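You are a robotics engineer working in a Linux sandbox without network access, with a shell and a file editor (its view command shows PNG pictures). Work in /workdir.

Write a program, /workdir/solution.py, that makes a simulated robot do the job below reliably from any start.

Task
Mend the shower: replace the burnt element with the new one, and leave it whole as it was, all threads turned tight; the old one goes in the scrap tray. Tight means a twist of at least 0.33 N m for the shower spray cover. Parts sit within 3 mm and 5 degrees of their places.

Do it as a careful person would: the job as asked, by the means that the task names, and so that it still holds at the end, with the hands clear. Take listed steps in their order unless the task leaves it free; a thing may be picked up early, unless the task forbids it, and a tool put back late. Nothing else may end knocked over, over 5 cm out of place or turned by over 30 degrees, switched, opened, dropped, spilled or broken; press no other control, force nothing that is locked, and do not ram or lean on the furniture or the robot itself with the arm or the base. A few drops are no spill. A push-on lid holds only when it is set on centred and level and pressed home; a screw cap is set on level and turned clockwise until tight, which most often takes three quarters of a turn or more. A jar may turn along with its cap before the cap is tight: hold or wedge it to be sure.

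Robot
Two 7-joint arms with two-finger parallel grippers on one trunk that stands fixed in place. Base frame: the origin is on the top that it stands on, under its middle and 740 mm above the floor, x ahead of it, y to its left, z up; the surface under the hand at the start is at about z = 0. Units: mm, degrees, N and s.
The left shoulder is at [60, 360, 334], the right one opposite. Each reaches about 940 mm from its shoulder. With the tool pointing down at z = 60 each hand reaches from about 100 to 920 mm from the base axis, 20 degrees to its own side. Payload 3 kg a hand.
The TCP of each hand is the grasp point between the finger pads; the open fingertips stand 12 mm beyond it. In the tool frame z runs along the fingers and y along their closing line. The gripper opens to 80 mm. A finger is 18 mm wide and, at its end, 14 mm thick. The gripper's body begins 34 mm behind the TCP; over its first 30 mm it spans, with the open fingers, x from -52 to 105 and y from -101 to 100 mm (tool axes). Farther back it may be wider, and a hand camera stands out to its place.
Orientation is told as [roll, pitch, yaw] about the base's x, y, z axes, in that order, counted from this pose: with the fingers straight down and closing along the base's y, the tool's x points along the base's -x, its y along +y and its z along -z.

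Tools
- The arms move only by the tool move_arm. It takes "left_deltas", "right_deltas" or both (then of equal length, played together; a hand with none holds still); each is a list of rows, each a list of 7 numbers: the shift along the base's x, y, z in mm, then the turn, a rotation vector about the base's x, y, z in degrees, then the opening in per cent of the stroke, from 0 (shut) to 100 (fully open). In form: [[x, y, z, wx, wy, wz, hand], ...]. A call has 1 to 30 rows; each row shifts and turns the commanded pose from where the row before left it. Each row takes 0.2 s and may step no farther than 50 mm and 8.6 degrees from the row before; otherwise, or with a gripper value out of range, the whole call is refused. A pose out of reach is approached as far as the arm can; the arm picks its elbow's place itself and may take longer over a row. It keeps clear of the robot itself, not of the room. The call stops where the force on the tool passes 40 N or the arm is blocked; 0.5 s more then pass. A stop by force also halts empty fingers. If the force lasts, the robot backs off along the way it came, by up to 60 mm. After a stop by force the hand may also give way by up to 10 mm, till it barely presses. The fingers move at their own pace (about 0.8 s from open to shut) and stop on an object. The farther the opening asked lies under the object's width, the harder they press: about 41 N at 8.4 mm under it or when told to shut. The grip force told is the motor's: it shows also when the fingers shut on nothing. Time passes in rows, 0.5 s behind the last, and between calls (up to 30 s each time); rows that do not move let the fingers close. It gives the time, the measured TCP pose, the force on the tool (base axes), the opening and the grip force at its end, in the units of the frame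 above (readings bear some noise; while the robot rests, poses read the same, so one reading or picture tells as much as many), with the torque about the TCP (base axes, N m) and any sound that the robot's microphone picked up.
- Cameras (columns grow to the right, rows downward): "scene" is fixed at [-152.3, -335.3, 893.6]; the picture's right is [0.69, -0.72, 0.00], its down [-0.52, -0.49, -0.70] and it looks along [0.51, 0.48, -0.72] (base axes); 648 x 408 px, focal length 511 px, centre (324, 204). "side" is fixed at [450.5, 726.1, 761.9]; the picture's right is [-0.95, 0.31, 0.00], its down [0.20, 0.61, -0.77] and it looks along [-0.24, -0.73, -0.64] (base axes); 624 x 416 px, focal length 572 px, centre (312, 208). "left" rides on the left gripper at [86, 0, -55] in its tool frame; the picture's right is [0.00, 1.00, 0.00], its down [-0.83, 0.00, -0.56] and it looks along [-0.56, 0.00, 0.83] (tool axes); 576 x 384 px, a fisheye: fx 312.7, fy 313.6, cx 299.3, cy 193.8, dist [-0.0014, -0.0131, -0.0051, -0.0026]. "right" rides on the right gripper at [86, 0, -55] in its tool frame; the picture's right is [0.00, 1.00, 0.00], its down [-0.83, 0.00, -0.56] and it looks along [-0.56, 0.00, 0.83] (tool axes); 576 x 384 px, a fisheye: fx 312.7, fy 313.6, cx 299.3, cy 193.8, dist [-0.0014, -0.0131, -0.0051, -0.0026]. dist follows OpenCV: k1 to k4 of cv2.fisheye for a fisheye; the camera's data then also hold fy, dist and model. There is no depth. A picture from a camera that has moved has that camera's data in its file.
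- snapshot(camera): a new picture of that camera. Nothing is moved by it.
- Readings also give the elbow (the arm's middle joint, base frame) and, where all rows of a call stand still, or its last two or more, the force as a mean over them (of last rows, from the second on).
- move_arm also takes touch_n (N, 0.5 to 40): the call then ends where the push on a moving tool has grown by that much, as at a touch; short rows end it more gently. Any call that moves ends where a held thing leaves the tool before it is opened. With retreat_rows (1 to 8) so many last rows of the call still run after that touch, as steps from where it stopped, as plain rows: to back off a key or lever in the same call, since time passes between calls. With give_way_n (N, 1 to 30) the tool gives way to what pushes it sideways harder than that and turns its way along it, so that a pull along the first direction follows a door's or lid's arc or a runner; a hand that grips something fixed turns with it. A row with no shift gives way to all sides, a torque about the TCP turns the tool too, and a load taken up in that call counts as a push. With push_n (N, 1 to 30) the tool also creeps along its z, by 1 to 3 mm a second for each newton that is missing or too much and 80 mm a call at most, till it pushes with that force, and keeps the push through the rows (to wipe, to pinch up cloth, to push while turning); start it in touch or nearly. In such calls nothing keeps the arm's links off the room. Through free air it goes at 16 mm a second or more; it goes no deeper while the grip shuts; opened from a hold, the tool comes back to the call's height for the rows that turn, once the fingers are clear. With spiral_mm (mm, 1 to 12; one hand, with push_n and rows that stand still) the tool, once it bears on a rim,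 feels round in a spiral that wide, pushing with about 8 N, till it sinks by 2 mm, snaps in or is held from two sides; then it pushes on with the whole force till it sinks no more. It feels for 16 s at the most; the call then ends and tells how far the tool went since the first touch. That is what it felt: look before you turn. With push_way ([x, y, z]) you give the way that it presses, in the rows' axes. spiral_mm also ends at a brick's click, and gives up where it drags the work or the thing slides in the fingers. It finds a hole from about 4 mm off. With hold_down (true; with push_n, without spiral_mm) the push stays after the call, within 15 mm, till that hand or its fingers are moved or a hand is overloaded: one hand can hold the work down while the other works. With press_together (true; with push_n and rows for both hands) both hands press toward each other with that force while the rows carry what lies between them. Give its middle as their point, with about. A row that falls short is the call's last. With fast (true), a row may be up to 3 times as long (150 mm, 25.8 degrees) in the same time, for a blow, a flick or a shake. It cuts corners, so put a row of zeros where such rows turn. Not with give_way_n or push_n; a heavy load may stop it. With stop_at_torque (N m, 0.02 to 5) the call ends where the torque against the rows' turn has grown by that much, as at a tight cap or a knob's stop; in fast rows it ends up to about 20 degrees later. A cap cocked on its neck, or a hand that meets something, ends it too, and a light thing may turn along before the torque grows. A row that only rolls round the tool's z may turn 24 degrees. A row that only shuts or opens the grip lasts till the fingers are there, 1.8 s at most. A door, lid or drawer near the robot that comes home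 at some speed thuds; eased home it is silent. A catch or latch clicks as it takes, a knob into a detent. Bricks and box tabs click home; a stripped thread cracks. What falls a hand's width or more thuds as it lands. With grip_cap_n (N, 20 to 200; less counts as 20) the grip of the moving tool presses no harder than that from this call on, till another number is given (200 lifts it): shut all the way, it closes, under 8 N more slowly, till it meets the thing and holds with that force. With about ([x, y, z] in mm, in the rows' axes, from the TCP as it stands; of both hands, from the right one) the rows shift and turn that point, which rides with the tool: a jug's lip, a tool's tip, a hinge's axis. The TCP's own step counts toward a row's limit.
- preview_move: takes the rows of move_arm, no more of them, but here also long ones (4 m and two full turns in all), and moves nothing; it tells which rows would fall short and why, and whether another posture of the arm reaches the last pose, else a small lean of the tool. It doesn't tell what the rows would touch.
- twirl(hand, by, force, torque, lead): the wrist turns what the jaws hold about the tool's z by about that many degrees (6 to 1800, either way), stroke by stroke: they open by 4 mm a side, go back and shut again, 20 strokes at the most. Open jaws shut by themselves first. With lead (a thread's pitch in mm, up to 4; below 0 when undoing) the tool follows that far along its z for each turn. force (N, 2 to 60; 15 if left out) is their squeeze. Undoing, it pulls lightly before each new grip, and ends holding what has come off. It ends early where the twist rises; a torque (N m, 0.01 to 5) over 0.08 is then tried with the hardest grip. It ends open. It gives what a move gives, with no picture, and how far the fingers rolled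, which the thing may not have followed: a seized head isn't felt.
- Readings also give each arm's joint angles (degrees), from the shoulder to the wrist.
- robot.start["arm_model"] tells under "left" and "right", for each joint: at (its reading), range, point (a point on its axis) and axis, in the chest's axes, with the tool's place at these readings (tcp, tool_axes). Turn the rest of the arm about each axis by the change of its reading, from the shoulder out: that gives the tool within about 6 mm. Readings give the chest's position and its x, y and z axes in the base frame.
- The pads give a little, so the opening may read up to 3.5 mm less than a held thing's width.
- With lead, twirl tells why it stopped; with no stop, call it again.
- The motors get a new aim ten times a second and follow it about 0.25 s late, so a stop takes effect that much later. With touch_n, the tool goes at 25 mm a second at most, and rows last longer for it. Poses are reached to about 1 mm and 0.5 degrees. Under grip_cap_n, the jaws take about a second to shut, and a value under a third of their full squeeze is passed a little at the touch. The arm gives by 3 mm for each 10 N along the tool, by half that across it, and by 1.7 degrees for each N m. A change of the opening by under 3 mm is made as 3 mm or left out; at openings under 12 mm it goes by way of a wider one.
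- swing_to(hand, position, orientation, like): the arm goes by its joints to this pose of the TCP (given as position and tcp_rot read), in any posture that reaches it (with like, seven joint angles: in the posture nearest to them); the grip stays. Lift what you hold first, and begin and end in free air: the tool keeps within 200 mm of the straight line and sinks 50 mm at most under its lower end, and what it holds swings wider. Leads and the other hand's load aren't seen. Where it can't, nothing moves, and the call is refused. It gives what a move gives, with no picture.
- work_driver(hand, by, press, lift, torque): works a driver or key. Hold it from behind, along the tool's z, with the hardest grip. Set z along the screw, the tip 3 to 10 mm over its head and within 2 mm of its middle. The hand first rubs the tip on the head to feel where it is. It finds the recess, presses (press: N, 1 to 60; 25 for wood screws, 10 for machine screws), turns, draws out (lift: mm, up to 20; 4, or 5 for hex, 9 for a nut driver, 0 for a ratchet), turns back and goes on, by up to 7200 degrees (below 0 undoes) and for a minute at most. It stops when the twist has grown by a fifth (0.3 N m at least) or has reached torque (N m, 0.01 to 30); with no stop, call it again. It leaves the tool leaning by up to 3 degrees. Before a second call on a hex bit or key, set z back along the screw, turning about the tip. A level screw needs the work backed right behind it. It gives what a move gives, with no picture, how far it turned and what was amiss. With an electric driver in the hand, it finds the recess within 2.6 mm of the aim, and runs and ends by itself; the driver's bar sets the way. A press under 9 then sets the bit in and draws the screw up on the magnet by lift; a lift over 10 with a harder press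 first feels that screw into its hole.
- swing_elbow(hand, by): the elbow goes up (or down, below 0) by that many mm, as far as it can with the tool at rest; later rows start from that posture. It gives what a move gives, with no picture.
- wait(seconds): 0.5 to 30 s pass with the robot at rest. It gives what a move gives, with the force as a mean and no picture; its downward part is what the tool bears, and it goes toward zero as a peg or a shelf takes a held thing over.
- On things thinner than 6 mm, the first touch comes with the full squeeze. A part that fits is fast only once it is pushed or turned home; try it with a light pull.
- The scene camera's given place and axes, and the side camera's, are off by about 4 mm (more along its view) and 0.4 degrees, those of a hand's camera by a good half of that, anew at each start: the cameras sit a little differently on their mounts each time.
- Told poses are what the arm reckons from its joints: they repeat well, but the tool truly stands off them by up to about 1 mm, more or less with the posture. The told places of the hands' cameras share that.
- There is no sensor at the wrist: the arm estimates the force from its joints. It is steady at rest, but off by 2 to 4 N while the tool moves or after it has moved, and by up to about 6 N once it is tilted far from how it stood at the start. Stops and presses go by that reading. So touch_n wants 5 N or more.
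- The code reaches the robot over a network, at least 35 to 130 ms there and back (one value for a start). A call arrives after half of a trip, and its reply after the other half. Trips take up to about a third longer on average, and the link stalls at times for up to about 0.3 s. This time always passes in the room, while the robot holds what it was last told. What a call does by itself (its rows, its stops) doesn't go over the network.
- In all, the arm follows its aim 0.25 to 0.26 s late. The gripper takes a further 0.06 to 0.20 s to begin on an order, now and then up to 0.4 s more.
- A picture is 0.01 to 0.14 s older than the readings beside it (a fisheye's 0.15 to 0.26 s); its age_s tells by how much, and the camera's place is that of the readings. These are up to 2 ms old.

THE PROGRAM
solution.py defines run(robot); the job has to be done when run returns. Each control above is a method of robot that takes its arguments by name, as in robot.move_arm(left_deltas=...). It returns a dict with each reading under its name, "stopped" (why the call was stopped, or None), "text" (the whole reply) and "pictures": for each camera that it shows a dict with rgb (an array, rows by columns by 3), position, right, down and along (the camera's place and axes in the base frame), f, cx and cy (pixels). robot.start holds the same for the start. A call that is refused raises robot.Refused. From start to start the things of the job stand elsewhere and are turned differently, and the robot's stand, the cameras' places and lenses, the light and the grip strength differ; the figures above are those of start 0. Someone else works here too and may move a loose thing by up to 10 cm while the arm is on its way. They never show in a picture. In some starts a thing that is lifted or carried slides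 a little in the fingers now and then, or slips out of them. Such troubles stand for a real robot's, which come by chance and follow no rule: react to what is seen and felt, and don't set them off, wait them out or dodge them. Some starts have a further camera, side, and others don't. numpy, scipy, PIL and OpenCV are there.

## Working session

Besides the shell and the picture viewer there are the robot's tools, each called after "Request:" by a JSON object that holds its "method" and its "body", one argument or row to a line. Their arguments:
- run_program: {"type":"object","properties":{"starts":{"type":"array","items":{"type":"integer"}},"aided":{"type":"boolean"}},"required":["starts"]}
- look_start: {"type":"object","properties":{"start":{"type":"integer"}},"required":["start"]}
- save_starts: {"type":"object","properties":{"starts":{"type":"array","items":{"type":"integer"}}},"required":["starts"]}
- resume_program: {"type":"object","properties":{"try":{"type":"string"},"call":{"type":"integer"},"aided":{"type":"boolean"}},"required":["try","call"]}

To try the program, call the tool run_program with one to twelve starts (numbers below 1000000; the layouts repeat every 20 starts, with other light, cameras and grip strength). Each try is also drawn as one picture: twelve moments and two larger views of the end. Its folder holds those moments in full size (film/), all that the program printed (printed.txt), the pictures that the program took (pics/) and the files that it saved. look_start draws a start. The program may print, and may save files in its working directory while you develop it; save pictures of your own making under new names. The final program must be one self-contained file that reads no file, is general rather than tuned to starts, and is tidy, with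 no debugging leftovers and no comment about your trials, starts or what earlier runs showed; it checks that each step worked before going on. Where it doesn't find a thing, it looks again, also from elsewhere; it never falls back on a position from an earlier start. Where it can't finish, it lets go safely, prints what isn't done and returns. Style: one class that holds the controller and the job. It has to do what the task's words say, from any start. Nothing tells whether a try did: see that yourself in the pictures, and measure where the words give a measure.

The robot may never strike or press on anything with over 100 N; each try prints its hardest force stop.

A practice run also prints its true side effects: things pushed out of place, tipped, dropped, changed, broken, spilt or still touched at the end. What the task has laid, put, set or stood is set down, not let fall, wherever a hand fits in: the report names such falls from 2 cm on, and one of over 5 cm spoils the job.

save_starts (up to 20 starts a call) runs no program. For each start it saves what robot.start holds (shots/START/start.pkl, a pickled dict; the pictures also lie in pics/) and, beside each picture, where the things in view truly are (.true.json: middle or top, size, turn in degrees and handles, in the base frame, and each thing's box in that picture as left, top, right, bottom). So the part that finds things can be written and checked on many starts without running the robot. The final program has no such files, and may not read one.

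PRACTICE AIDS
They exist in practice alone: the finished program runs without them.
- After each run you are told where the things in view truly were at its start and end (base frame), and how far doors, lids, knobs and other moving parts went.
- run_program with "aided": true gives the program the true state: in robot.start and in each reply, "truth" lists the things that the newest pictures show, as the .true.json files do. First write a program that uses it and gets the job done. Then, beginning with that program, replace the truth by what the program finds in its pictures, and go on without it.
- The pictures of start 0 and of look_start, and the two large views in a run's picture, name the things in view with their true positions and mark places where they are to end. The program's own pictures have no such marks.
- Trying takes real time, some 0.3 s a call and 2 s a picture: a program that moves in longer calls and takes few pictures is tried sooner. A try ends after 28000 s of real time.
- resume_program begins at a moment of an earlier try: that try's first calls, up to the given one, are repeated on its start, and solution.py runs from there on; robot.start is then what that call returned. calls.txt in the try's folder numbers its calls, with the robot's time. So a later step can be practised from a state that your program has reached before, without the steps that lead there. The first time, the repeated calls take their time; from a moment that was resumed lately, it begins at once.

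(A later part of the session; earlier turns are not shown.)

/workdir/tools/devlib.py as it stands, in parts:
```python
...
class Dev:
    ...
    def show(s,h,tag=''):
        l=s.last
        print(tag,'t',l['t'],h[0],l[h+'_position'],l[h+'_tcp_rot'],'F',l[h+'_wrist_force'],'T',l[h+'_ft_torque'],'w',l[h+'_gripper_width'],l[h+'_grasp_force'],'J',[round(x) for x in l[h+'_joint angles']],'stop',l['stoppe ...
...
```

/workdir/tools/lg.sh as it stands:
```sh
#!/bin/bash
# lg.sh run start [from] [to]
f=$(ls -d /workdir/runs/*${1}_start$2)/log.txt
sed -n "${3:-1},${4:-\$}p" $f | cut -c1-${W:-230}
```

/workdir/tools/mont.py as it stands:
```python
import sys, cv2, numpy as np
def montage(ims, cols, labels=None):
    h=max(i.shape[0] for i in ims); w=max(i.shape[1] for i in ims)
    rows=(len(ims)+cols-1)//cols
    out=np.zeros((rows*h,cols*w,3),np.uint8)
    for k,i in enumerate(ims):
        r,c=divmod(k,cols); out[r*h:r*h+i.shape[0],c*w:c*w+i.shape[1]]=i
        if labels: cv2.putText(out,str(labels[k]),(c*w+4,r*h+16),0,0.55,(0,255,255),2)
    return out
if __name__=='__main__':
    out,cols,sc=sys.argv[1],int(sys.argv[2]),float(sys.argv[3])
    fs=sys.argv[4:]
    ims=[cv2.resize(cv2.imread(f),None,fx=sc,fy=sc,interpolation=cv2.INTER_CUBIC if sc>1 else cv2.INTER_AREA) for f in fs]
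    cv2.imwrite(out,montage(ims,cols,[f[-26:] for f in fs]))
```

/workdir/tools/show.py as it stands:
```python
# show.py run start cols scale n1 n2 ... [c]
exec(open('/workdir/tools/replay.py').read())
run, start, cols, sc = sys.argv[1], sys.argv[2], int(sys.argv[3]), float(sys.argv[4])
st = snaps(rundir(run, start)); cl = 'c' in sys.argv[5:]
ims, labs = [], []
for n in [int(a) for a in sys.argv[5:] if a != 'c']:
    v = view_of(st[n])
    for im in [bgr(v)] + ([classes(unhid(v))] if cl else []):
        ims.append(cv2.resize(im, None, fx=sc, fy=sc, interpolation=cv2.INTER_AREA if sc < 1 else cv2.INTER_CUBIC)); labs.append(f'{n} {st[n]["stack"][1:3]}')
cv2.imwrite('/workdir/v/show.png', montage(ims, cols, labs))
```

```bash
cd /workdir
for s in 1 8 6; do echo == $s; grep -n "'stopped'" runs/025_start$s/log.txt | cut -c1-330; done; echo; grep twirl runs/025_start4/log.txt | cut -c1-330;  grep "#.*twirl" runs/025_start[01268]/log.txt | cut -c1-330; ls -la --time-style=full-iso runs/025_start*/log.txt | cut -c30-
```

```text
== 1
164:        #60 twirl r n0 by=-1500 force=40 lead=-2 t190 [274.5,-0.3,157.5] [0.3,0.2,-115.2] F[-0.2,-0.9,-1.7] w56.4 g40.6 J[39,-3,21,153,2,30,-187] {'stopped': 'it has come off its thread and is still held','fingers rolled': -360.0,'strokes': 3}
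301:      #140 move_ r n4  t299 [274.5,-1.0,125.8] [0.4,-0.4,103.8] F[-2.1,-0.1,0.0] w22.4 g40.2 J[36,2,23,153,-1,25,-44] {'stopped': 'stopped in row 2 (right hand): the force on the tool passed its limit at 40 N (the readings are from after the stop); the commanded pose is now the measured one','heard': 'snap','stopped in row 2
794:      #417 twirl r n0 by=1500 force=25 lead=2 torque=0.55 t664 [274.4,-0.1,151.7] [1.1,-0.1,102.6] F[-4.2,-6.0,7.4] w56.7 g25.0 J[10,-3,50,152,6,30,-48] {'stopped': 'the force on the tool passed its limit at 40 N (the readings are from after the stop); the commanded pose is now the measured one','strokes': 1}
798:      #419 twirl r n0 by=1500 force=25 lead=2 torque=0.55 t769 [274.8,-0.3,160.2] [-0.2,1.0,-16.9] F[0.17,0.46,-0.41] w70.2 g0.1 J[-4,-7,64,152,14,32,65] {'stopped': 'the twist at the wrist rose to the torque asked for','fingers rolled': 311.0,'strokes': 4}
== 8
161:        #57 twirl r n0 by=-1500 force=40 lead=-2 t185 [275.0,0.1,157.2] [0.0,-0.1,-115.0] F[0.5,-0.9,-1.1] w56.4 g40.2 J[39,-3,20,152,2,30,-187] {'stopped': 'it has come off its thread and is still held','fingers rolled': -360.0,'strokes': 3}
785:      #408 twirl r n0 by=1500 force=25 lead=2 torque=0.55 t617 [275.1,-0.2,152.8] [0.4,-0.2,104.3] F[-3.5,-0.6,-1.4] w56.4 g24.0 J[-2,-5,63,152,9,30,-52] {'stopped': 'the force on the tool passed its limit at 40 N (the readings are from after the stop); the commanded pose is now the measured one'}
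787:      #409 twirl r n0 by=1500 force=25 lead=2 torque=0.55 t693 [275.2,-0.1,149.7] [-0.3,0.4,-13.8] F[-0.71,-1.52,-0.31] w72.0 g0.0 J[-11,-5,72,152,10,30,66] {'stopped': 'the twist at the wrist rose to the torque asked for','fingers rolled': 1042.0,'strokes': 8}
== 6
166:        #62 twirl r n0 by=-1500 force=40 lead=-2 t195 [275.8,99.0,159.1] [0.0,-0.1,-69.1] F[0.5,0.0,-2.3] w56.9 g36.3 J[-1,22,65,134,-32,40,-204] {'stopped': 'it has come off its thread and is still held','fingers rolled': -390.0,'strokes': 3}
282:        #126 move_ r n1  t288 [274.4,100.3,160.5] [0.2,0.1,110.0] F[0.4,0.4,0.1] w47.5 g0.0 J[-55,-18,121,135,25,39,-63] {'stopped': 'stopped in row 1 (right hand): the force on the tool passed its limit at 40 N (the readings are from after the stop); the commanded pose is now the measured one','stopped in row 1 (right hand)

      twirl(by=-1500, force=40, lead=-2)
        #62 twirl r n0 by=-1500 force=40 lead=-2 t147 [224.9,-50.6,150.4] [1.1,-0.2,-102.1] F[-1.26,-1.77,-0.03] w71.7 g0.1 J[66,-12,-4,165,-4,27,-192] {'fingers rolled': -691.0,'strokes': 6}
      twirl(by=-1500, force=40, lead=-2)
        #63 twirl r n0 by=-1500 force=40 lead=-2 t218 [224.6,-49.9,153.5] [-0.1,0.6,136.5] F[-0.61,-1.99,-0.33] w71.7 g0.1 J[50,-13,14,165,6,28,-78] {'fingers rolled': -599.0,'strokes': 6}
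      twirl(by=-1500, force=40, lead=-2)
        #64 twirl r n0 by=-1500 force=40 lead=-2 t231 [224.9,-50.0,153.3] [0.0,0.4,150.1] F[0.19,-0.65,-1.15] w71.7 g0.1 J[52,-13,12,165,5,28,-91] {'stopped': 'it turns too hard,or the strokes slip,at about 1.63 N m','fingers rolled': -15.0,'strokes': 2}
runs/025_start0/log.txt:        #69 twirl r n0 by=-1500 force=40 lead=-2 t168 [275.1,-0.0,150.8] [0.1,-0.1,-114.6] F[0.1,0.29,-0.65] w71.6 g0.0 J[40,-2,20,153,1,29,-187] {'fingers rolled': -861.0,'strokes': 7}
runs/025_start0/log.txt:        #70 twirl r n0 by=-1500 force=40 lead=-2 t199 [274.9,-0.7,158.1] [-0.1,0.2,-114.5] F[0.3,-0.1,-1.4] w56.5 g40.9 J[39,-4,21,153,3,30,-188] {'stopped': 'it has come off its thread and is still held','fingers rolled': -360.0,'strokes': 3}
runs/025_start1/log.txt:        #59 twirl r n0 by=-1500 force=40 lead=-2 t159 [274.5,-0.0,150.1] [0.2,-0.4,-115.0] F[0.3,-0.9,0.93] w71.5 g0.0 J[40,-2,20,152,1,30,-186] {'fingers rolled': -861.0,'strokes': 7}
runs/025_start1/log.txt:        #60 twirl r n0 by=-1500 force=40 lead=-2 t190 [274.5,-0.3,157.5] [0.3,0.2,-115.2] F[-0.2,-0.9,-1.7] w56.4 g40.6 J[39,-3,21,153,2,30,-187] {'stopped': 'it has come off its thread and is still held','fingers rolled': -360.0,'strokes': 3}
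runs/025_start1/log.txt:      #417 twirl r n0 by=1500 force=25 lead=2 torque=0.55 t664 [274.4,-0.1,151.7] [1.1,-0.1,102.6] F[-4.2,-6.0,7.4] w56.7 g25.0 J[10,-3,50,152,6,30,-48] {'stopped': 'the force on the tool passed its limit at 40 N (the readings are from after the stop); the commanded pose is now the measured one','strokes'
runs/025_start1/log.txt:      #418 twirl r n0 by=1500 force=25 lead=2 torque=0.55 t732 [274.6,-0.3,163.0] [-0.8,0.2,-78.2] F[0.7,-0.29,0.01] w71.8 g0.2 J[-15,-14,77,151,26,35,118] {'fingers rolled': 1080.0,'strokes': 7}
runs/025_start1/log.txt:      #419 twirl r n0 by=1500 force=25 lead=2 torque=0.55 t769 [274.8,-0.3,160.2] [-0.2,1.0,-16.9] F[0.17,0.46,-0.41] w70.2 g0.1 J[-4,-7,64,152,14,32,65] {'stopped': 'the twist at the wrist rose to the torque asked for','fingers rolled': 311.0,'strokes': 4}
runs/025_start2/log.txt:        #63 twirl r n0 by=-1500 force=40 lead=-2 t161 [275.1,0.2,150.4] [0.3,-0.4,-115.1] F[-1.66,1.28,0.56] w71.5 g0.1 J[40,-2,19,152,1,30,-186] {'fingers rolled': -861.0,'strokes': 7}
runs/025_start2/log.txt:        #64 twirl r n0 by=-1500 force=40 lead=-2 t216 [274.4,0.5,159.3] [0.5,-0.1,-115.2] F[-1.4,0.9,-1.7] w56.9 g40.0 J[38,-4,21,152,2,31,-186] {'stopped': 'it has come off its thread and is still held','fingers rolled': -541.0,'strokes': 6}
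runs/025_start6/log.txt:        #61 twirl r n0 by=-1500 force=40 lead=-2 t164 [275.3,100.0,152.1] [-0.7,-0.2,-99.3] F[1.41,-0.28,0.0] w72.0 g0.1 J[23,14,41,135,-14,36,-186] {'fingers rolled': -871.0,'strokes': 7}
runs/025_start6/log.txt:        #62 twirl r n0 by=-1500 force=40 lead=-2 t195 [275.8,99.0,159.1] [0.0,-0.1,-69.1] F[0.5,0.0,-2.3] w56.9 g36.3 J[-1,22,65,134,-32,40,-204] {'stopped': 'it has come off its thread and is still held','fingers rolled': -390.0,'strokes': 3}
runs/025_start8/log.txt:        #56 twirl r n0 by=-1500 force=40 lead=-2 t154 [274.6,-0.6,150.8] [0.0,0.0,-115.0] F[1.94,0.07,-1.37] w71.4 g0.1 J[42,-2,18,153,1,29,-187] {'fingers rolled': -861.0,'strokes': 7}
runs/025_start8/log.txt:        #57 twirl r n0 by=-1500 force=40 lead=-2 t185 [275.0,0.1,157.2] [0.0,-0.1,-115.0] F[0.5,-0.9,-1.1] w56.4 g40.2 J[39,-3,20,152,2,30,-187] {'stopped': 'it has come off its thread and is still held','fingers rolled': -360.0,'strokes': 3}
runs/025_start8/log.txt:      #408 twirl r n0 by=1500 force=25 lead=2 torque=0.55 t617 [275.1,-0.2,152.8] [0.4,-0.2,104.3] F[-3.5,-0.6,-1.4] w56.4 g24.0 J[-2,-5,63,152,9,30,-52] {'stopped': 'the force on the tool passed its limit at 40 N (the readings are from after the stop); the commanded pose is now the measured one'}
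runs/025_start8/log.txt:      #409 twirl r n0 by=1500 force=25 lead=2 torque=0.55 t693 [275.2,-0.1,149.7] [-0.3,0.4,-13.8] F[-0.71,-1.52,-0.31] w72.0 g0.0 J[-11,-5,72,152,10,30,66] {'stopped': 'the twist at the wrist rose to the torque asked for','fingers rolled': 1042.0,'strokes': 8}
2 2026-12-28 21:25:57.637130271 +0000 runs/025_start0/log.txt
4 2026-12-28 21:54:36.861193442 +0000 runs/025_start1/log.txt
7 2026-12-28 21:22:55.635618960 +0000 runs/025_start2/log.txt
2 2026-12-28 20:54:37.033389406 +0000 runs/025_start3/log.txt
4 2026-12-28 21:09:56.200826346 +0000 runs/025_start4/log.txt
7 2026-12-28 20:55:56.819692144 +0000 runs/025_start5/log.txt
0 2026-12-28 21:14:20.885555603 +0000 runs/025_start6/log.txt
9 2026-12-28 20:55:31.653131163 +0000 runs/025_start7/log.txt
7 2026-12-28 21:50:16.389311068 +0000 runs/025_start8/log.txt
0 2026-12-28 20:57:26.973916017 +0000 runs/025_start9/log.txt
```

```bash
cd /workdir; cat > tools/br.sh <<'E'
#!/bin/bash
# brief log
f=$(ls -d /workdir/runs/*${1}_start$2)/log.txt
grep -v "^ *#[0-9]* move_" $f | grep -v -e in_reach -e go_to_first -e "^ *T " -e "look_at ->" -e find_leaflet -e find_cradle -e note_ -e "approach" -e spray_holes| sed 's/{top:[^}]*}/P/; s/^\( *\)\1/\1/' | cut -c1-${W:-170}
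E
chmod +x tools/br.sh; tools/br.sh 025 3 | sed -n '14,70p'; tools/br.sh 025 9 | sed -n '14,50p'
```

```text
    #20 snap left
   look_at(left, [272.0 108.0 154.0], 135, slant=30, yaw=15.05)
    #24 snap left
   fit_mount(((<view>, [275.2 98.8 155.8]), (<view>, [276.0 102.1 155.2]), (<view>, [273.4 101.2 155.8]), (<view>, [275.1 98.5 155.6])), 154.00) -> ([1.77 -0.22 1.57 -0.0
    find_board((<view>, <view>), red, (50, 60), 28) -> ([259.9 283.9], 0)
   find_board((<view>, <view>), wood, (25, 50), 14, ({centre:[275.0 100.5],yaw:-1.50,half:[64.0 86.0],top:15,rounding:0.00,slope:None,wall:inf})) -> ([244.1 -73.9], 0)
  loose_things((<view>, <view>), pale, 13, 14) -> ([176.3 -52.4 14.0])
  locate_element(left, ([176.3 -52.4 14.0]))
   look_at(left, [176.3 -52.4 11.5], 200)
    #29 snap left
   find_lying((<view>), pale, [176.3 -52.4 14.0], reach=100)
   look_at(left, [235.0 -69.5 0.00], 400)
    #34 snap left
   loose_things((<view>), pale, 13, 14) -> ([177.6 -50.3 14.0])
   look_at(left, [177.6 -50.3 11.5], 200)
    #39 snap left
   find_lying((<view>), pale, [177.6 -50.3 14.0], reach=100)
   look_at(left, [235.0 270.5 0.00], 400)
    #44 snap left
   loose_things((<view>), pale, 13, 14) -> ([175.6 -53.8 14.0])
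   look_at(left, [175.6 -53.8 11.5], 200)
    #49 snap left
   find_lying((<view>), pale, [175.6 -53.8 14.0], reach=100)
   look_at(left, [405.0 -199.5 0.00], 400)
    #54 snap left
   loose_things((<view>), pale, 13, 14) -> ()
   look_at(left, [405.0 400.5 0.00], 400)
    #58 snap left
   loose_things((<view>), pale, 13, 14) -> ([341.3 -161.5 14.0])
   look_at(left, [341.3 -161.5 11.5], 200)
    #63 snap left
   find_lying((<view>), pale, [341.3 -161.5 14.0], reach=100)
   !! RuntimeError: the new element was not found
  !! RuntimeError: the new element was not found
 !! RuntimeError: the new element was not found
Traceback (most recent call last):
 File "solution.py", line 1338, in run
  try: job.mend()
     ~~~~~~~~^^
 File "solution.py", line 1292, in g
  try: r = f(*a, **k)
       ~^^^^^^^^^
 File "solution.py", line 1258, in mend
  self.prepare()
  ~~~~~~~~~~~~^^
 File "solution.py", line 1292, in g
  try: r = f(*a, **k)
       ~^^^^^^^^^
 File "solution.py", line 799, in prepare
  self.locate_element(self.helper, loose_things([self.unhidden(view) for view in self.overview], "pale", 13, 14))
  ~~~~~~~~~~~~~~~~~~~^^^^^^^^^^^^^^^^^^^^^^^^^^^^^^^^^^^^^^^^^^^^^^^^^^^^^^^^^^^^^^^^^^^^^^^^^^^^^^^^^^^^^^^^^^^^
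 File "solution.py", line 1292, in g
  try: r = f(*a, **k)
       ~^^^^^^^^^
 File "solution.py", line 834, in locate_element
  raise RuntimeError("the new element was not found")
RuntimeError: the new element was not found
    #19 snap left
   look_at(left, [272.0 -4.0 154.0], 135, slant=30, yaw=5.21)
    #23 snap left
   fit_mount(((<view>, [274.0 -0.97 155.1]), (<view>, [276.0 1.98 154.8]), (<view>, [274.2 1.59 154.8]), (<view>, [274.2 -0.10 154.6])), 154.00) -> ([0.86 -0.32 0.89 0.14
    find_board((<view>, <view>), red, (50, 60), 28) -> ([243.9 175.9], -90)
   find_board((<view>, <view>), wood, (25, 50), 14, ({centre:[275.1 0.87],yaw:-1.50,half:[64.0 86.0],top:15,rounding:0.00,slope:None,wall:inf})) -> ([242.1 -175.9], -3)
  loose_things((<view>, <view>), pale, 13, 14) -> ([155.3 -94.7 14.0], [113.1 634.4 14.0])
  locate_element(left, ([155.3 -94.7 14.0], [113.1 634.4 14.0]))
   look_at(left, [155.3 -94.7 11.5], 200)
    #28 snap left
   find_lying((<view>), pale, [155.3 -94.7 14.0], reach=100)
   look_at(left, [113.1 634.4 11.5], 200)
    #34 snap left
   find_lying((<view>), pale, [113.1 634.4 14.0], reach=100)
    outline ([75.9 708.4 11.7 1.07 0.46], 0.27)
    outline ([76.0 708.5 11.5 1.25 0.01], 0.27)
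    outline ([74.7 707.6 14.2 -1.08 7.8], 0.28)
   look_at(left, [235.1 -169.1 0.00], 400)
    #40 snap left
   loose_things((<view>), pale, 13, 14) -> ([172.1 -97.9 14.0])
   look_at(left, [172.1 -97.9 11.5], 200)
    #45 snap left
   find_lying((<view>), pale, [172.1 -97.9 14.0], reach=100)
   look_at(left, [235.1 170.9 0.00], 400)
    #50 snap left
   loose_things((<view>), pale, 13, 14) -> ([156.7 -92.6 14.0], [392.5 49.5 14.0])
   look_at(left, [156.7 -92.6 11.5], 200)
    #55 snap left
   find_lying((<view>), pale, [156.7 -92.6 14.0], reach=100)
   look_at(left, [392.5 49.5 11.5], 200)
    #59 snap left
   find_lying((<view>), pale, [392.5 49.5 14.0], reach=100)
    outline ([347.3 31.0 11.6 20.9 0.13], 0.26)
    outline ([347.8 31.8 15.1 18.5 -10.8], 0.27)
    outline ([353.9 33.7 14.5 24.5 8.7], 0.27)
   look_at(left, [405.1 -299.1 0.00], 400)
    #64 snap left
```

```bash
cd /workdir; W=260; sed -n '286,306p;770,812p' runs/025_start1/log.txt | cut -c1-260 | sed 's/^ *//'; echo; sed -n '255,284p' runs/025_start6/log.txt | cut -c1-260| sed 's/^ *//'
```

```text
#130 move_ r n5  t287 [274.4,-0.7,170.4] [0.4,0.1,103.8] F[-0.3,-0.9,-0.5] w48.1 g0.1 J[36,-5,23,152,4,33,-48] 
#131 move_ r n1  t288 [275.8,-0.9,155.1] [0.4,0.1,103.7] F[1.1,-0.5,1.6] w48.1 g0.1 J[36,-3,23,152,3,30,-47] 
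#132 move_ r n2  t289 [274.5,-0.8,155.3] [0.0,0.3,104.2] F[0.3,-0.6,1.0] w48.1 g0.0 J[36,-3,24,153,2,30,-46] 
#133 move_ r n2  t290 [274.4,-0.9,155.3] [-0.3,-0.1,104.2] F[0.5,-0.6,0.6] w48.1 g0.0 J[36,-3,24,153,2,30,-47] 
#134 move_ r n2  t291 [275.7,0.0,154.1] [0.2,-0.4,104.2] F[-0.4,-0.5,-0.2] w48.1 g0.1 J[36,-3,23,153,3,30,-48] 
approach(right, [275.0 -0.62 125.0])
#135 move_ r n8 touch_n=9 t293 [275.8,-0.2,123.9] [0.2,-0.4,104.2] F[-0.8,0.0,1.3] w48.1 g0.0 J[36,3,23,153,-2,24,-44] 
approach -> True
#136 move_ r n2  t294 [275.5,-0.7,125.0] [0.0,0.3,104.2] F[0.0,0.1,1.3] w48.1 g0.0 J[36,3,23,153,-3,25,-43] 
#137 move_ r n2  t295 [274.5,-0.5,124.7] [0.0,0.3,104.2] F[-0.2,0.4,1.5] w48.1 g0.1 J[36,3,23,153,-3,25,-43] 
#138 move_ r n2  t296 [275.6,-0.6,125.8] [0.2,-0.4,103.7] F[-0.8,1.1,0.7] w48.1 g0.0 J[36,2,23,153,-1,25,-44] 
grip(right, 22)
#139 move_ r n3 grip_cap_n=200 t298 [275.1,-0.5,125.6] [0.2,-0.4,103.7] F[-1.52,0.75,0.42] w22.4 g40.5 J[36,2,23,153,-1,25,-44] {'heard': 'pop'}
grip -> True
lift_off(element, 97)
#140 move_ r n4  t299 [274.5,-1.0,125.8] [0.4,-0.4,103.8] F[-2.1,-0.1,0.0] w22.4 g40.2 J[36,2,23,153,-1,25,-44] {'stopped': 'stopped in row 2 (right hand): the force on the tool passed its limit at 40 N (the readings are from after the stop); the command
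#141 move_ r n3  t300 [275.1,-0.9,152.7] [0.2,-0.4,103.7] F[0.9,0.3,-0.5] w22.4 g40.0 J[36,-3,24,153,3,29,-47] {'heard': 'pop'}
lay_down([259.9 183.9 0.00], 4)
go_to_first(right, <72>)
in_reach(right, ([270.1 186.6 86.9], R(-165;-6,24))) -> True
#143 move_ r n15  t304 [269.6,186.7,152.4] [-0.2,-25.0,-164.8] F[0.9,0.2,1.7] w22.1 g40.3 J[32,33,35,106,1,62,-130] 
grip -> True
pick_part -> 0.00
over_shower(210)
#401 move_ r n4  t641 [419.6,122.7,224.8] [-0.2,0.4,98.1] F[-0.1,-0.5,-0.1] w56.4 g40.0 J[17,20,39,113,-17,52,-34] 
#402 move_ r n5  t643 [275.3,-0.7,224.0] [0.0,-0.4,104.2] F[-0.9,-0.3,-0.7] w56.4 g39.9 J[16,-17,45,150,18,44,-58] 
#403 move_ r n1  t644 [275.1,-1.0,209.5] [0.0,-0.4,104.1] F[0.2,0.3,0.6] w56.4 g39.7 J[15,-15,46,151,17,41,-58] 
#404 move_ r n2  t644 [275.1,-0.5,210.1] [-0.3,0.3,104.2] F[0.2,-0.5,-0.1] w56.4 g39.6 J[15,-15,46,151,16,41,-57] 
approach(right, [275.0 -0.62 163.0])
#405 move_ r n12 touch_n=9 t648 [274.9,-0.4,163.3] [-0.2,0.2,104.2] F[0.4,-0.6,0.5] w56.4 g40.2 J[11,-6,49,152,8,32,-51] 
approach -> True
press(right, 146, 6)
#406 move_ r n3  t649 [274.9,-0.4,163.5] [-0.2,0.2,104.2] F[0.43,-0.57,0.5] w56.4 g40.1 J[11,-6,49,152,8,32,-51] 
#407 move_ r n3  t650 [274.9,-0.2,161.5] [-0.2,0.2,104.2] F[-0.34,-0.86,0.84] w56.4 g39.7 J[11,-6,49,152,8,31,-50] 
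#408 move_ r n3  t651 [275.0,-0.4,160.5] [-0.2,0.2,104.2] F[0.44,-0.57,1.34] w56.4 g40.2 J[11,-5,50,152,7,31,-50] 
#409 move_ r n3  t652 [275.0,-0.4,158.8] [-0.2,0.2,104.2] F[-0.02,0.06,1.04] w56.4 g39.4 J[11,-5,50,152,7,31,-50] 
#410 move_ r n3  t654 [274.9,-0.2,157.5] [-0.2,0.2,104.2] F[0.09,0.03,0.6] w56.4 g39.8 J[11,-5,50,153,6,31,-49] 
#411 move_ r n3  t655 [274.7,-0.1,155.6] [-0.2,0.2,104.2] F[0.31,0.52,0.96] w56.4 g39.9 J[10,-4,50,153,6,30,-49] 
#412 move_ r n3  t656 [274.7,0.0,154.5] [-0.2,0.2,104.2] F[0.17,0.24,0.79] w56.4 g39.6 J[10,-4,50,153,5,30,-49] 
#413 move_ r n3  t658 [274.3,-0.3,152.6] [-0.3,0.2,104.2] F[-1.46,-1.19,0.73] w56.4 g40.2 J[10,-4,50,153,5,30,-48] 
#414 move_ r n3  t659 [274.3,-0.2,152.6] [-0.2,0.2,104.2] F[-1.14,-1.98,4.23] w56.4 g39.7 J[10,-3,50,153,5,30,-48] 
#415 move_ r n3  t660 [274.3,-0.2,152.6] [-0.4,0.3,104.2] F[-2.12,-2.94,7.18] w56.4 g39.9 J[10,-4,50,153,4,30,-48] 
press -> (6.68, False)
#416 move_ r n2  t661 [274.3,-0.2,152.6] [-0.3,0.2,104.1] F[-0.8,2.5,-3.4] w56.4 g40.0 J[10,-4,50,153,5,30,-48] 
twirl(by=1500, force=25, lead=2, torque=0.55)
#417 twirl r n0 by=1500 force=25 lead=2 torque=0.55 t664 [274.4,-0.1,151.7] [1.1,-0.1,102.6] F[-4.2,-6.0,7.4] w56.7 g25.0 J[10,-3,50,152,6,30,-48] {'stopped': 'the force on the tool passed its limit at 40 N (the readings are from after the stop); the com
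twirl(by=1500, force=25, lead=2, torque=0.55)
#418 twirl r n0 by=1500 force=25 lead=2 torque=0.55 t732 [274.6,-0.3,163.0] [-0.8,0.2,-78.2] F[0.7,-0.29,0.01] w71.8 g0.2 J[-15,-14,77,151,26,35,118] {'fingers rolled': 1080.0,'strokes': 7}
twirl(by=1500, force=25, lead=2, torque=0.55)
#419 twirl r n0 by=1500 force=25 lead=2 torque=0.55 t769 [274.8,-0.3,160.2] [-0.2,1.0,-16.9] F[0.17,0.46,-0.41] w70.2 g0.1 J[-4,-7,64,152,14,32,65] {'stopped': 'the twist at the wrist rose to the torque asked for','fingers rolled': 311.0,'strokes': 4}
#420 move_ r n2  t770 [274.8,-0.4,160.1] [-0.2,1.0,-16.9] F[0.09,0.51,-0.44] w80.1 g0.1 J[-4,-7,64,152,14,32,65] 
#421 move_ r n1  t771 [274.9,-0.5,200.0] [-0.1,1.0,-16.9] F[0.0,-0.3,0.4] w80.1 g0.1 J[3,-17,58,150,23,41,59] 
look_at(right, [275.0 -0.62 154.0], 135, slant=30)
go_to_first(right, <223>)
in_reach(right, ([297.1 0.58 222.0], R(3;0,-4))) -> True
#423 move_ r n1  t772 [274.4,-0.6,222.2] [-0.2,1.0,-16.9] F[0.6,-0.6,0.0] w80.1 g0.0 J[5,-21,56,149,25,46,57] 
#424 move_ r n4  t773 [296.4,1.1,222.0] [0.0,-3.9,3.2] F[-0.5,0.1,1.0] w80.1 g0.0 J[5,-18,54,149,18,40,42] 
go_to_first -> 0
#425 move_ r n2  t774 [296.5,0.9,222.0] [0.0,-3.9,3.1] F[-0.52,0.04,1.06] w80.1 g0.0 J[5,-18,54,149,18,40,42] 
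#426 snap right
T red seal [275,0,113] y-90 t0; strainer [275,1,138] y-133 t0; new element [275,0,110] y94 t0; blue heating chamber [275,0,113] y-90 t0; spray cover [275,0,121] y-89 t0; burnt element [261,228,15] y97 t90; scrap tray [261,185,15] y-90 t0
look_at -> <view>
spray_holes(<view>, [275.0 -0.62 154.0]) -> [274.9 -0.86 154.0]
withdraw()

go_to_first(right, <20>)
in_reach(right, ([560.0 -240.0 72.0], R(59;0,-0))) -> True
#112 move_ r n11  t269 [559.9,-240.4,195.7] [0.0,0.1,58.8] F[0.5,-0.1,-1.1] w42.5 g46.5 J[-91,-24,104,132,32,47,-68] 
#113 move_ r n3  t270 [560.0,-240.5,72.2] [-0.2,0.1,58.7] F[0.5,0.6,-1.4] w42.5 g47.0 J[-111,-37,129,130,51,36,-80] 
go_to_first -> 0
touch_down(right, 47)
approach(right, [560.0 -240.0 51.0])
#114 move_ r n6 touch_n=9 t272 [559.6,-240.0,51.3] [-0.2,0.1,58.7] F[0.1,1.6,-1.8] w42.5 g47.3 J[-114,-39,132,129,54,35,-82] 
approach -> True
press(right, 37, 5)
#115 move_ r n3  t273 [559.6,-239.8,51.4] [-0.2,0.1,58.7] F[0.1,1.65,-1.82] w42.5 g47.4 J[-114,-39,132,129,54,35,-82] 
#116 move_ r n3  t275 [559.8,-239.9,49.7] [-0.2,0.1,58.7] F[1.09,0.63,-0.77] w42.5 g47.0 J[-114,-39,132,129,55,35,-82] 
#117 move_ r n3  t276 [559.7,-239.7,48.2] [-0.2,0.1,58.7] F[0.55,0.39,-1.59] w42.5 g46.9 J[-114,-40,132,129,55,35,-82] 
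#118 move_ r n3  t277 [559.6,-239.9,46.8] [-0.2,0.1,58.7] F[-0.1,0.75,-0.48] w42.5 g47.7 J[-114,-40,132,129,55,35,-82] 
#119 move_ r n3  t278 [559.7,-240.0,46.8] [-0.1,0.1,58.7] F[-0.54,0.58,2.47] w42.5 g46.7 J[-114,-40,132,129,55,35,-83] 
#120 move_ r n3  t280 [559.9,-240.0,46.7] [0.1,0.0,58.8] F[-2.16,0.09,7.83] w42.5 g46.9 J[-114,-40,133,129,55,35,-83] 
press -> (9.65, False)
#121 move_ r n2  t281 [559.8,-239.9,46.8] [-0.1,0.1,58.7] F[0.2,1.1,0.9] w42.5 g46.9 J[-114,-40,132,129,55,35,-82] 
touch_down -> 46.70
#122 move_ r n2  t282 [559.8,-240.0,46.7] [-0.1,0.1,58.7] F[0.14,0.95,0.31] w79.4 g0.1 J[-114,-40,132,129,55,35,-82] 
note_part(chamber, [559.8 -240.0])
#123 move_ r n1  t283 [559.3,-240.0,86.3] [-0.2,0.0,58.7] F[-0.2,0.5,-2.0] w79.4 g0.0 J[-109,-35,126,131,50,38,-79] 
scrap_old_element()
grip_on_shower(element)
over_shower(155, None)
#124 move_ r n2  t284 [559.5,-239.8,170.8] [-0.2,0.0,58.7] F[0.7,0.3,-1.7] w47.5 g0.0 J[-96,-26,110,132,36,44,-70] 
#125 move_ r n11  t287 [274.5,100.8,170.7] [-0.1,0.3,110.1] F[1.1,-0.3,-0.6] w47.5 g0.1 J[-53,-16,119,135,22,40,-61] {'heard': 'pop'}
#126 move_ r n1  t288 [274.4,100.3,160.5] [0.2,0.1,110.0] F[0.4,0.4,0.1] w47.5 g0.0 J[-55,-18,121,135,25,39,-63] {'stopped': 'stopped in row 1 (right hand): the force on the tool passed its limit at 40 N (the readings are from after the stop); the comm
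!! RuntimeError: the right hand was stopped on its way
!! RuntimeError: the right hand was stopped on its way
```

```bash
cd /workdir; ls runs/025_start6/ runs/025_start6/film; cat runs/025_start6/printed.txt; tail -8 runs/025_start6/calls.txt; cat runs/025_start1/calls.txt | sed -n '410,425p'
```

```text
runs/025_start6/:
calls.txt
film
film.png
log.txt
pics
printed.txt
solution.py
states.pkl

runs/025_start6/film:
00_0s.png
01_14s.png
02_26s.png
03_38s.png
04_53s.png
05_65s.png
06_83s.png
07_195s.png
08_217s.png
09_242s.png
10_270s.png
11_288s.png
FAILED RuntimeError: the right hand was stopped on its way call 126
119 278.4 s move_arm
120 279.6 s move_arm
121 280.6 s move_arm
122 282.1 s move_arm
123 283.0 s move_arm
124 284.0 s move_arm
125 286.9 s move_arm
126 287.9 s move_arm
410 653.8 s move_arm
411 655.0 s move_arm
412 656.2 s move_arm
413 657.5 s move_arm
414 658.7 s move_arm
415 659.9 s move_arm
416 661.0 s move_arm
417 663.9 s twirl
418 731.6 s twirl
419 768.8 s twirl
420 770.0 s move_arm
421 770.9 s move_arm
422 771.1 s preview_move
423 771.9 s move_arm
424 773.4 s move_arm
425 774.4 s move_arm
```

```bash
cd /workdir; python3 tools/mont.py v/m.png 2 1 runs/025_start6/film/{09,10,11}*.png; sed -n '232,254p' runs/025_start6/log.txt | cut -c1-230| sed 's/^ *//'
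```

```text
#97 move_ r n1  t246 [400.3,-280.1,53.3] [0.3,0.0,58.4] F[-0.7,0.0,0.0] w79.9 g0.2 J[-34,14,36,160,-44,12,-14] 
take_off(chamber, 133)
grip_on_shower(chamber)
over_shower(162, None)
#98 move_ r n3  t249 [399.8,-279.7,176.3] [0.3,-0.1,58.5] F[0.7,-0.5,0.4] w70.1 g0.2 J[-34,-27,54,163,35,40,-70] 
#99 move_ r n11  t252 [273.6,100.5,176.5] [-0.1,0.4,110.0] F[0.5,0.5,-0.3] w70.1 g0.0 J[-48,-18,114,134,25,41,-63] 
#100 move_ r n1  t252 [273.9,100.1,161.0] [0.0,0.3,109.9] F[1.3,-0.6,0.0] w70.1 g0.1 J[-51,-20,117,134,28,40,-65] 
#101 move_ r n2  t254 [275.3,100.1,162.2] [-0.3,-0.4,109.9] F[1.0,-0.2,-1.1] w70.1 g0.1 J[-51,-20,117,135,29,39,-65] 
#102 move_ r n2  t255 [274.8,100.9,162.3] [0.2,-0.2,109.9] F[1.6,-0.1,0.0] w70.1 g0.0 J[-51,-20,117,134,29,40,-65] 
#103 move_ r n2  t256 [274.5,99.5,162.3] [0.0,0.3,110.4] F[0.9,-0.3,-0.4] w70.1 g0.0 J[-51,-20,117,134,28,40,-65] 
approach(right, [274.6 100.1 132.0])
#104 move_ r n8 touch_n=9 t258 [274.4,99.8,131.6] [-0.1,0.3,110.4] F[0.3,0.6,-0.7] w70.1 g0.1 J[-56,-24,123,134,34,37,-69] 
approach -> True
#105 move_ r n2  t259 [274.3,99.8,131.6] [-0.1,0.3,109.9] F[1.0,0.6,-0.7] w70.1 g0.1 J[-56,-24,123,134,34,37,-69] 
#106 move_ r n2  t260 [274.8,100.5,132.9] [0.2,-0.2,109.9] F[-0.5,-0.6,-0.2] w70.1 g0.1 J[-56,-24,123,134,35,37,-69] 
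#107 move_ r n2  t261 [274.0,99.8,131.6] [0.2,-0.2,109.9] F[1.0,0.9,-0.2] w70.1 g0.1 J[-56,-24,123,134,35,37,-69] 
grip(right, 43.50)
#108 move_ r n3 grip_cap_n=200 t263 [274.5,99.9,131.7] [0.0,-0.3,109.9] F[0.85,0.88,-0.22] w42.5 g47.0 J[-56,-24,123,134,35,37,-69] {'heard': 'pop'}
grip -> True
lift_off(chamber, 133)
#109 move_ r n4  t264 [274.1,99.2,143.4] [0.0,-0.3,109.9] F[1.9,-0.3,-0.7] w42.5 g47.0 J[-54,-22,121,135,33,38,-68] 
#110 move_ r n5  t266 [274.7,99.8,195.4] [0.0,-0.2,109.9] F[0.3,0.3,0.0] w42.5 g46.6 J[-43,-15,108,134,22,43,-61] 
park(chamber)
```

View /workdir/runs/025_start6/film.png

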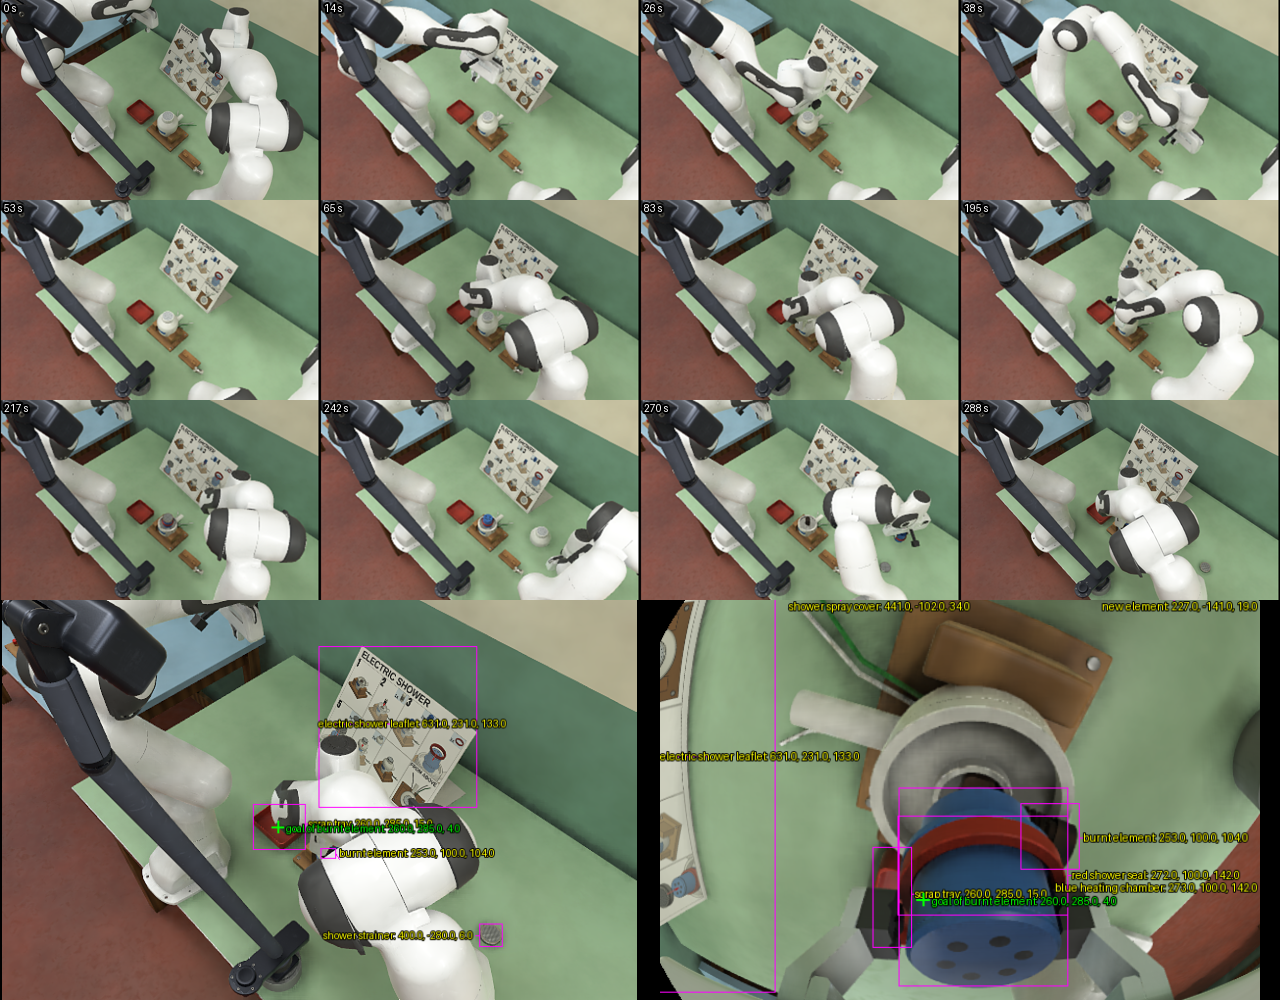

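```bash
cd /workdir; python3 -c "
import cv2
im=cv2.imread('runs/025_start6/film.png'); print(im.shape)
cv2.imwrite('v/m.png',cv2.resize(im[760:1000,780:1180],None,fx=3,fy=3,interpolation=cv2.INTER_CUBIC))"; grep -h -A1 "grip(right, 43.50)" runs/02[45]_start*/log.txt | grep "#" | sed 's/.*F\[/F[/' | cut -c1-100
```

```text
(1000, 1280, 3)
F[-0.4,-0.56,1.0] w42.1 g39.7 J[38,1,21,153,-1,26,-44] 
F[0.55,-1.58,1.12] w42.1 g39.7 J[38,19,-2,146,2,14,44] 
F[-0.48,0.25,0.44] w42.1 g40.2 J[24,20,10,146,-12,15,-36] 
F[-1.02,-0.17,0.58] w42.0 g40.8 J[46,1,13,153,-1,26,-45] 
F[-2.43,-0.19,0.68] w42.1 g39.8 J[38,1,21,153,0,26,-45] 
F[0.13,-1.26,1.04] w42.1 g40.2 J[32,18,4,149,-5,13,50] 
F[1.0,-0.25,-0.51] w42.1 g39.9 J[21,19,13,148,-16,13,-32] 
F[-2.27,-1.44,0.09] w42.1 g39.6 J[45,1,14,153,-1,26,-44] 
F[0.85,0.88,-0.22] w42.5 g47.0 J[-56,-24,123,134,35,37,-69] {'heard': 'pop'}
F[-0.08,-0.15,0.66] w42.3 g39.9 J[10,2,48,153,-3,26,-43] 
F[-0.79,-0.61,0.69] w42.3 g40.1 J[33,26,2,134,-3,21,46] 
F[0.45,0.05,0.65] w42.3 g39.9 J[17,27,16,133,-18,22,-33] 
```

View /workdir/v/m.png

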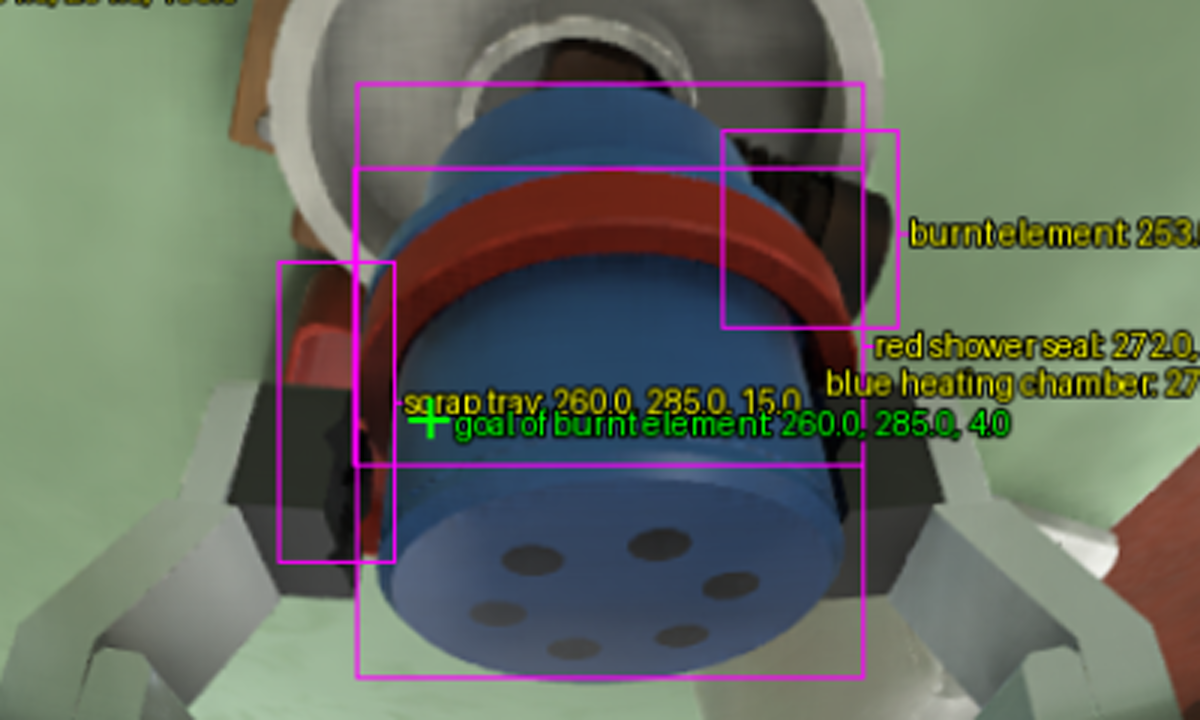

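```bash
cd /workdir; ls -la --time-style=full-iso runs/024_start1/{log.txt,solution.py} runs/023_start1/log.txt | cut -c30-; for s in 0 5 7; do echo == $s; tools/br.sh 025 $s | grep -A22 "locate_element" | grep -v "^Trace" | tail -n +1 | head -${N:-34} | cut -c1-130; done | head -120
```

```text
0 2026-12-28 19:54:45.409655199 +0000 runs/023_start1/log.txt
6 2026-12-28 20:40:46.995609787 +0000 runs/024_start1/log.txt
7 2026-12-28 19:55:32.097789202 +0000 runs/024_start1/solution.py
== 0
  locate_element(left, ([330.6 -191.3 14.0]))
   look_at(left, [330.6 -191.3 11.5], 200)
    #28 snap left
   find_lying((<view>), pale, [330.6 -191.3 14.0], reach=100)
    outline ([338.4 -188.2 11.4 69.5 0.00], 0.30)
    outline ([338.4 -188.1 11.3 69.4 0.00], 0.30)
    outline ([338.4 -188.2 11.4 69.6 -0.01], 0.30)
   look_at(left, [235.4 -169.7 0.00], 400)
    #33 snap left
   loose_things((<view>), pale, 13, 14) -> ([332.1 -192.8 14.0])
   look_at(left, [332.1 -192.8 11.5], 200)
    #38 snap left
   find_lying((<view>), pale, [332.1 -192.8 14.0], reach=100)
    outline ([338.1 -187.9 7.9 68.7 -0.00], 0.35)
    outline ([338.1 -187.9 8.4 68.6 -0.00], 0.35)
    outline ([338.0 -187.8 7.9 68.9 -0.00], 0.35)
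   find_lying -> ([338.1 -187.9 7.9], [0.36 0.93 -0.00])
   look_at(left, [338.1 -187.9 7.9], 170, slant=25)
    #43 snap left
   find_lying((<view>, <view>), pale, [338.1 -187.9 7.9])
    outline ([338.3 -187.8 8.5 69.6 -0.00], 0.37)
    outline ([336.5 -187.3 10.4 72.6 0.00], 0.33)
    outline ([338.4 -187.8 8.5 69.3 -0.00], 0.37)
--
  locate_element -> ([338.3 -187.8 8.5], [0.35 0.94 -0.00])
  stand_by(left)
  calibrate(right)
   look_at(right, [275.4 0.25 154.0], 135, slant=30, yaw=214.13)
    #50 snap right
   look_at(right, [275.4 0.25 154.0], 135, slant=30, yaw=104.13)
    #54 snap right
   look_at(right, [275.4 0.25 154.0], 135, slant=30, yaw=-5.87)
    #58 snap right
   fit_mount(((<view>, [274.8 -0.07 147.8]), (<view>, [271.4 -1.13 146.6]), (<view>, [273.5 3.9 146.7]), (<view>, [278.5 1.98 146.
== 5
  locate_element(right, ([286.1 18.0 14.0], [163.7 592.6 14.0], [154.6 633.4 14.0]))
   look_at(right, [286.1 18.0 11.5], 200)
    #29 snap right
   find_lying((<view>), pale, [286.1 18.0 14.0], reach=100)
   look_at(right, [163.7 592.6 11.5], 200)
     !! RuntimeError: the right hand can't get where it is needed
    !! RuntimeError: the right hand can't get where it is needed
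   look_at(right, [154.6 633.4 11.5], 200)
     !! RuntimeError: the right hand can't get where it is needed
    !! RuntimeError: the right hand can't get where it is needed
   look_at(right, [234.4 -269.8 0.00], 400)
    #34 snap right
   loose_things((<view>), pale, 13, 14) -> ([227.6 165.3 14.0], [206.7 85.7 14.0], [396.6 -148.4 14.0])
   look_at(right, [227.6 165.3 11.5], 200)
    #39 snap right
   find_lying((<view>), pale, [227.6 165.3 14.0], reach=100)
   look_at(right, [206.7 85.7 11.5], 200)
    #43 snap right
   find_lying((<view>), pale, [206.7 85.7 14.0], reach=100)
   look_at(right, [396.6 -148.4 11.5], 200)
    #47 snap right
   find_lying((<view>), pale, [396.6 -148.4 14.0], reach=100)
    outline ([357.1 -129.9 11.5 156.7 0.00], 0.34)
--
  self.locate_element(self.helper, loose_things([self.unhidden(view) for view in self.overview], "pale", 13, 14))
  ~~~~~~~~~~~~~~~~~~~^^^^^^^^^^^^^^^^^^^^^^^^^^^^^^^^^^^^^^^^^^^^^^^^^^^^^^^^^^^^^^^^^^^^^^^^^^^^^^^^^^^^^^^^^^^^
 File "solution.py", line 1292, in g
  try: r = f(*a, **k)
       ~^^^^^^^^^
 File "solution.py", line 834, in locate_element
  raise RuntimeError("the new element was not found")
RuntimeError: the new element was not found

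== 7
  locate_element(left, ([230.5 115.8 14.0]))
   look_at(left, [230.5 115.8 11.5], 200)
    #30 snap left
   find_lying((<view>), pale, [230.5 115.8 14.0], reach=100)
    outline ([237.5 113.4 11.3 -1.11 0.00], 0.40)
    outline ([237.6 113.4 9.9 -1.19 0.00], 0.41)
    outline ([237.4 113.4 11.2 -1.13 0.00], 0.40)
   find_lying -> ([237.6 113.4 9.9], [1.00 -0.02 0.00])
   look_at(left, [237.6 113.4 9.9], 170, slant=25)
    #35 snap left
   find_lying((<view>, <view>), pale, [237.6 113.4 9.9])
    outline ([237.3 115.9 11.0 4.6 0.00], 0.26)
    outline ([237.3 116.0 11.2 4.9 0.00], 0.26)
    outline ([237.3 115.9 10.9 4.5 -0.00], 0.26)
   look_at(left, [234.3 -170.1 0.00], 400)
    #40 snap left
   loose_things((<view>), pale, 13, 14) -> ()
   look_at(left, [234.3 169.9 0.00], 400)
    #44 snap left
   loose_things((<view>), pale, 13, 14) -> ([229.6 115.7 14.0])
   look_at(left, [229.6 115.7 11.5], 200)
    #49 snap left
   find_lying((<view>), pale, [229.6 115.7 14.0], reach=100)
--
  self.locate_element(self.helper, loose_things([self.unhidden(view) for view in self.overview], "pale", 13, 14))
  ~~~~~~~~~~~~~~~~~~~^^^^^^^^^^^^^^^^^^^^^^^^^^^^^^^^^^^^^^^^^^^^^^^^^^^^^^^^^^^^^^^^^^^^^^^^^^^^^^^^^^^^^^^^^^^^
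 File "solution.py", line 1292, in g
  try: r = f(*a, **k)
       ~^^^^^^^^^
 File "solution.py", line 834, in locate_element
  raise RuntimeError("the new element was not found")
RuntimeError: the new element was not found
```

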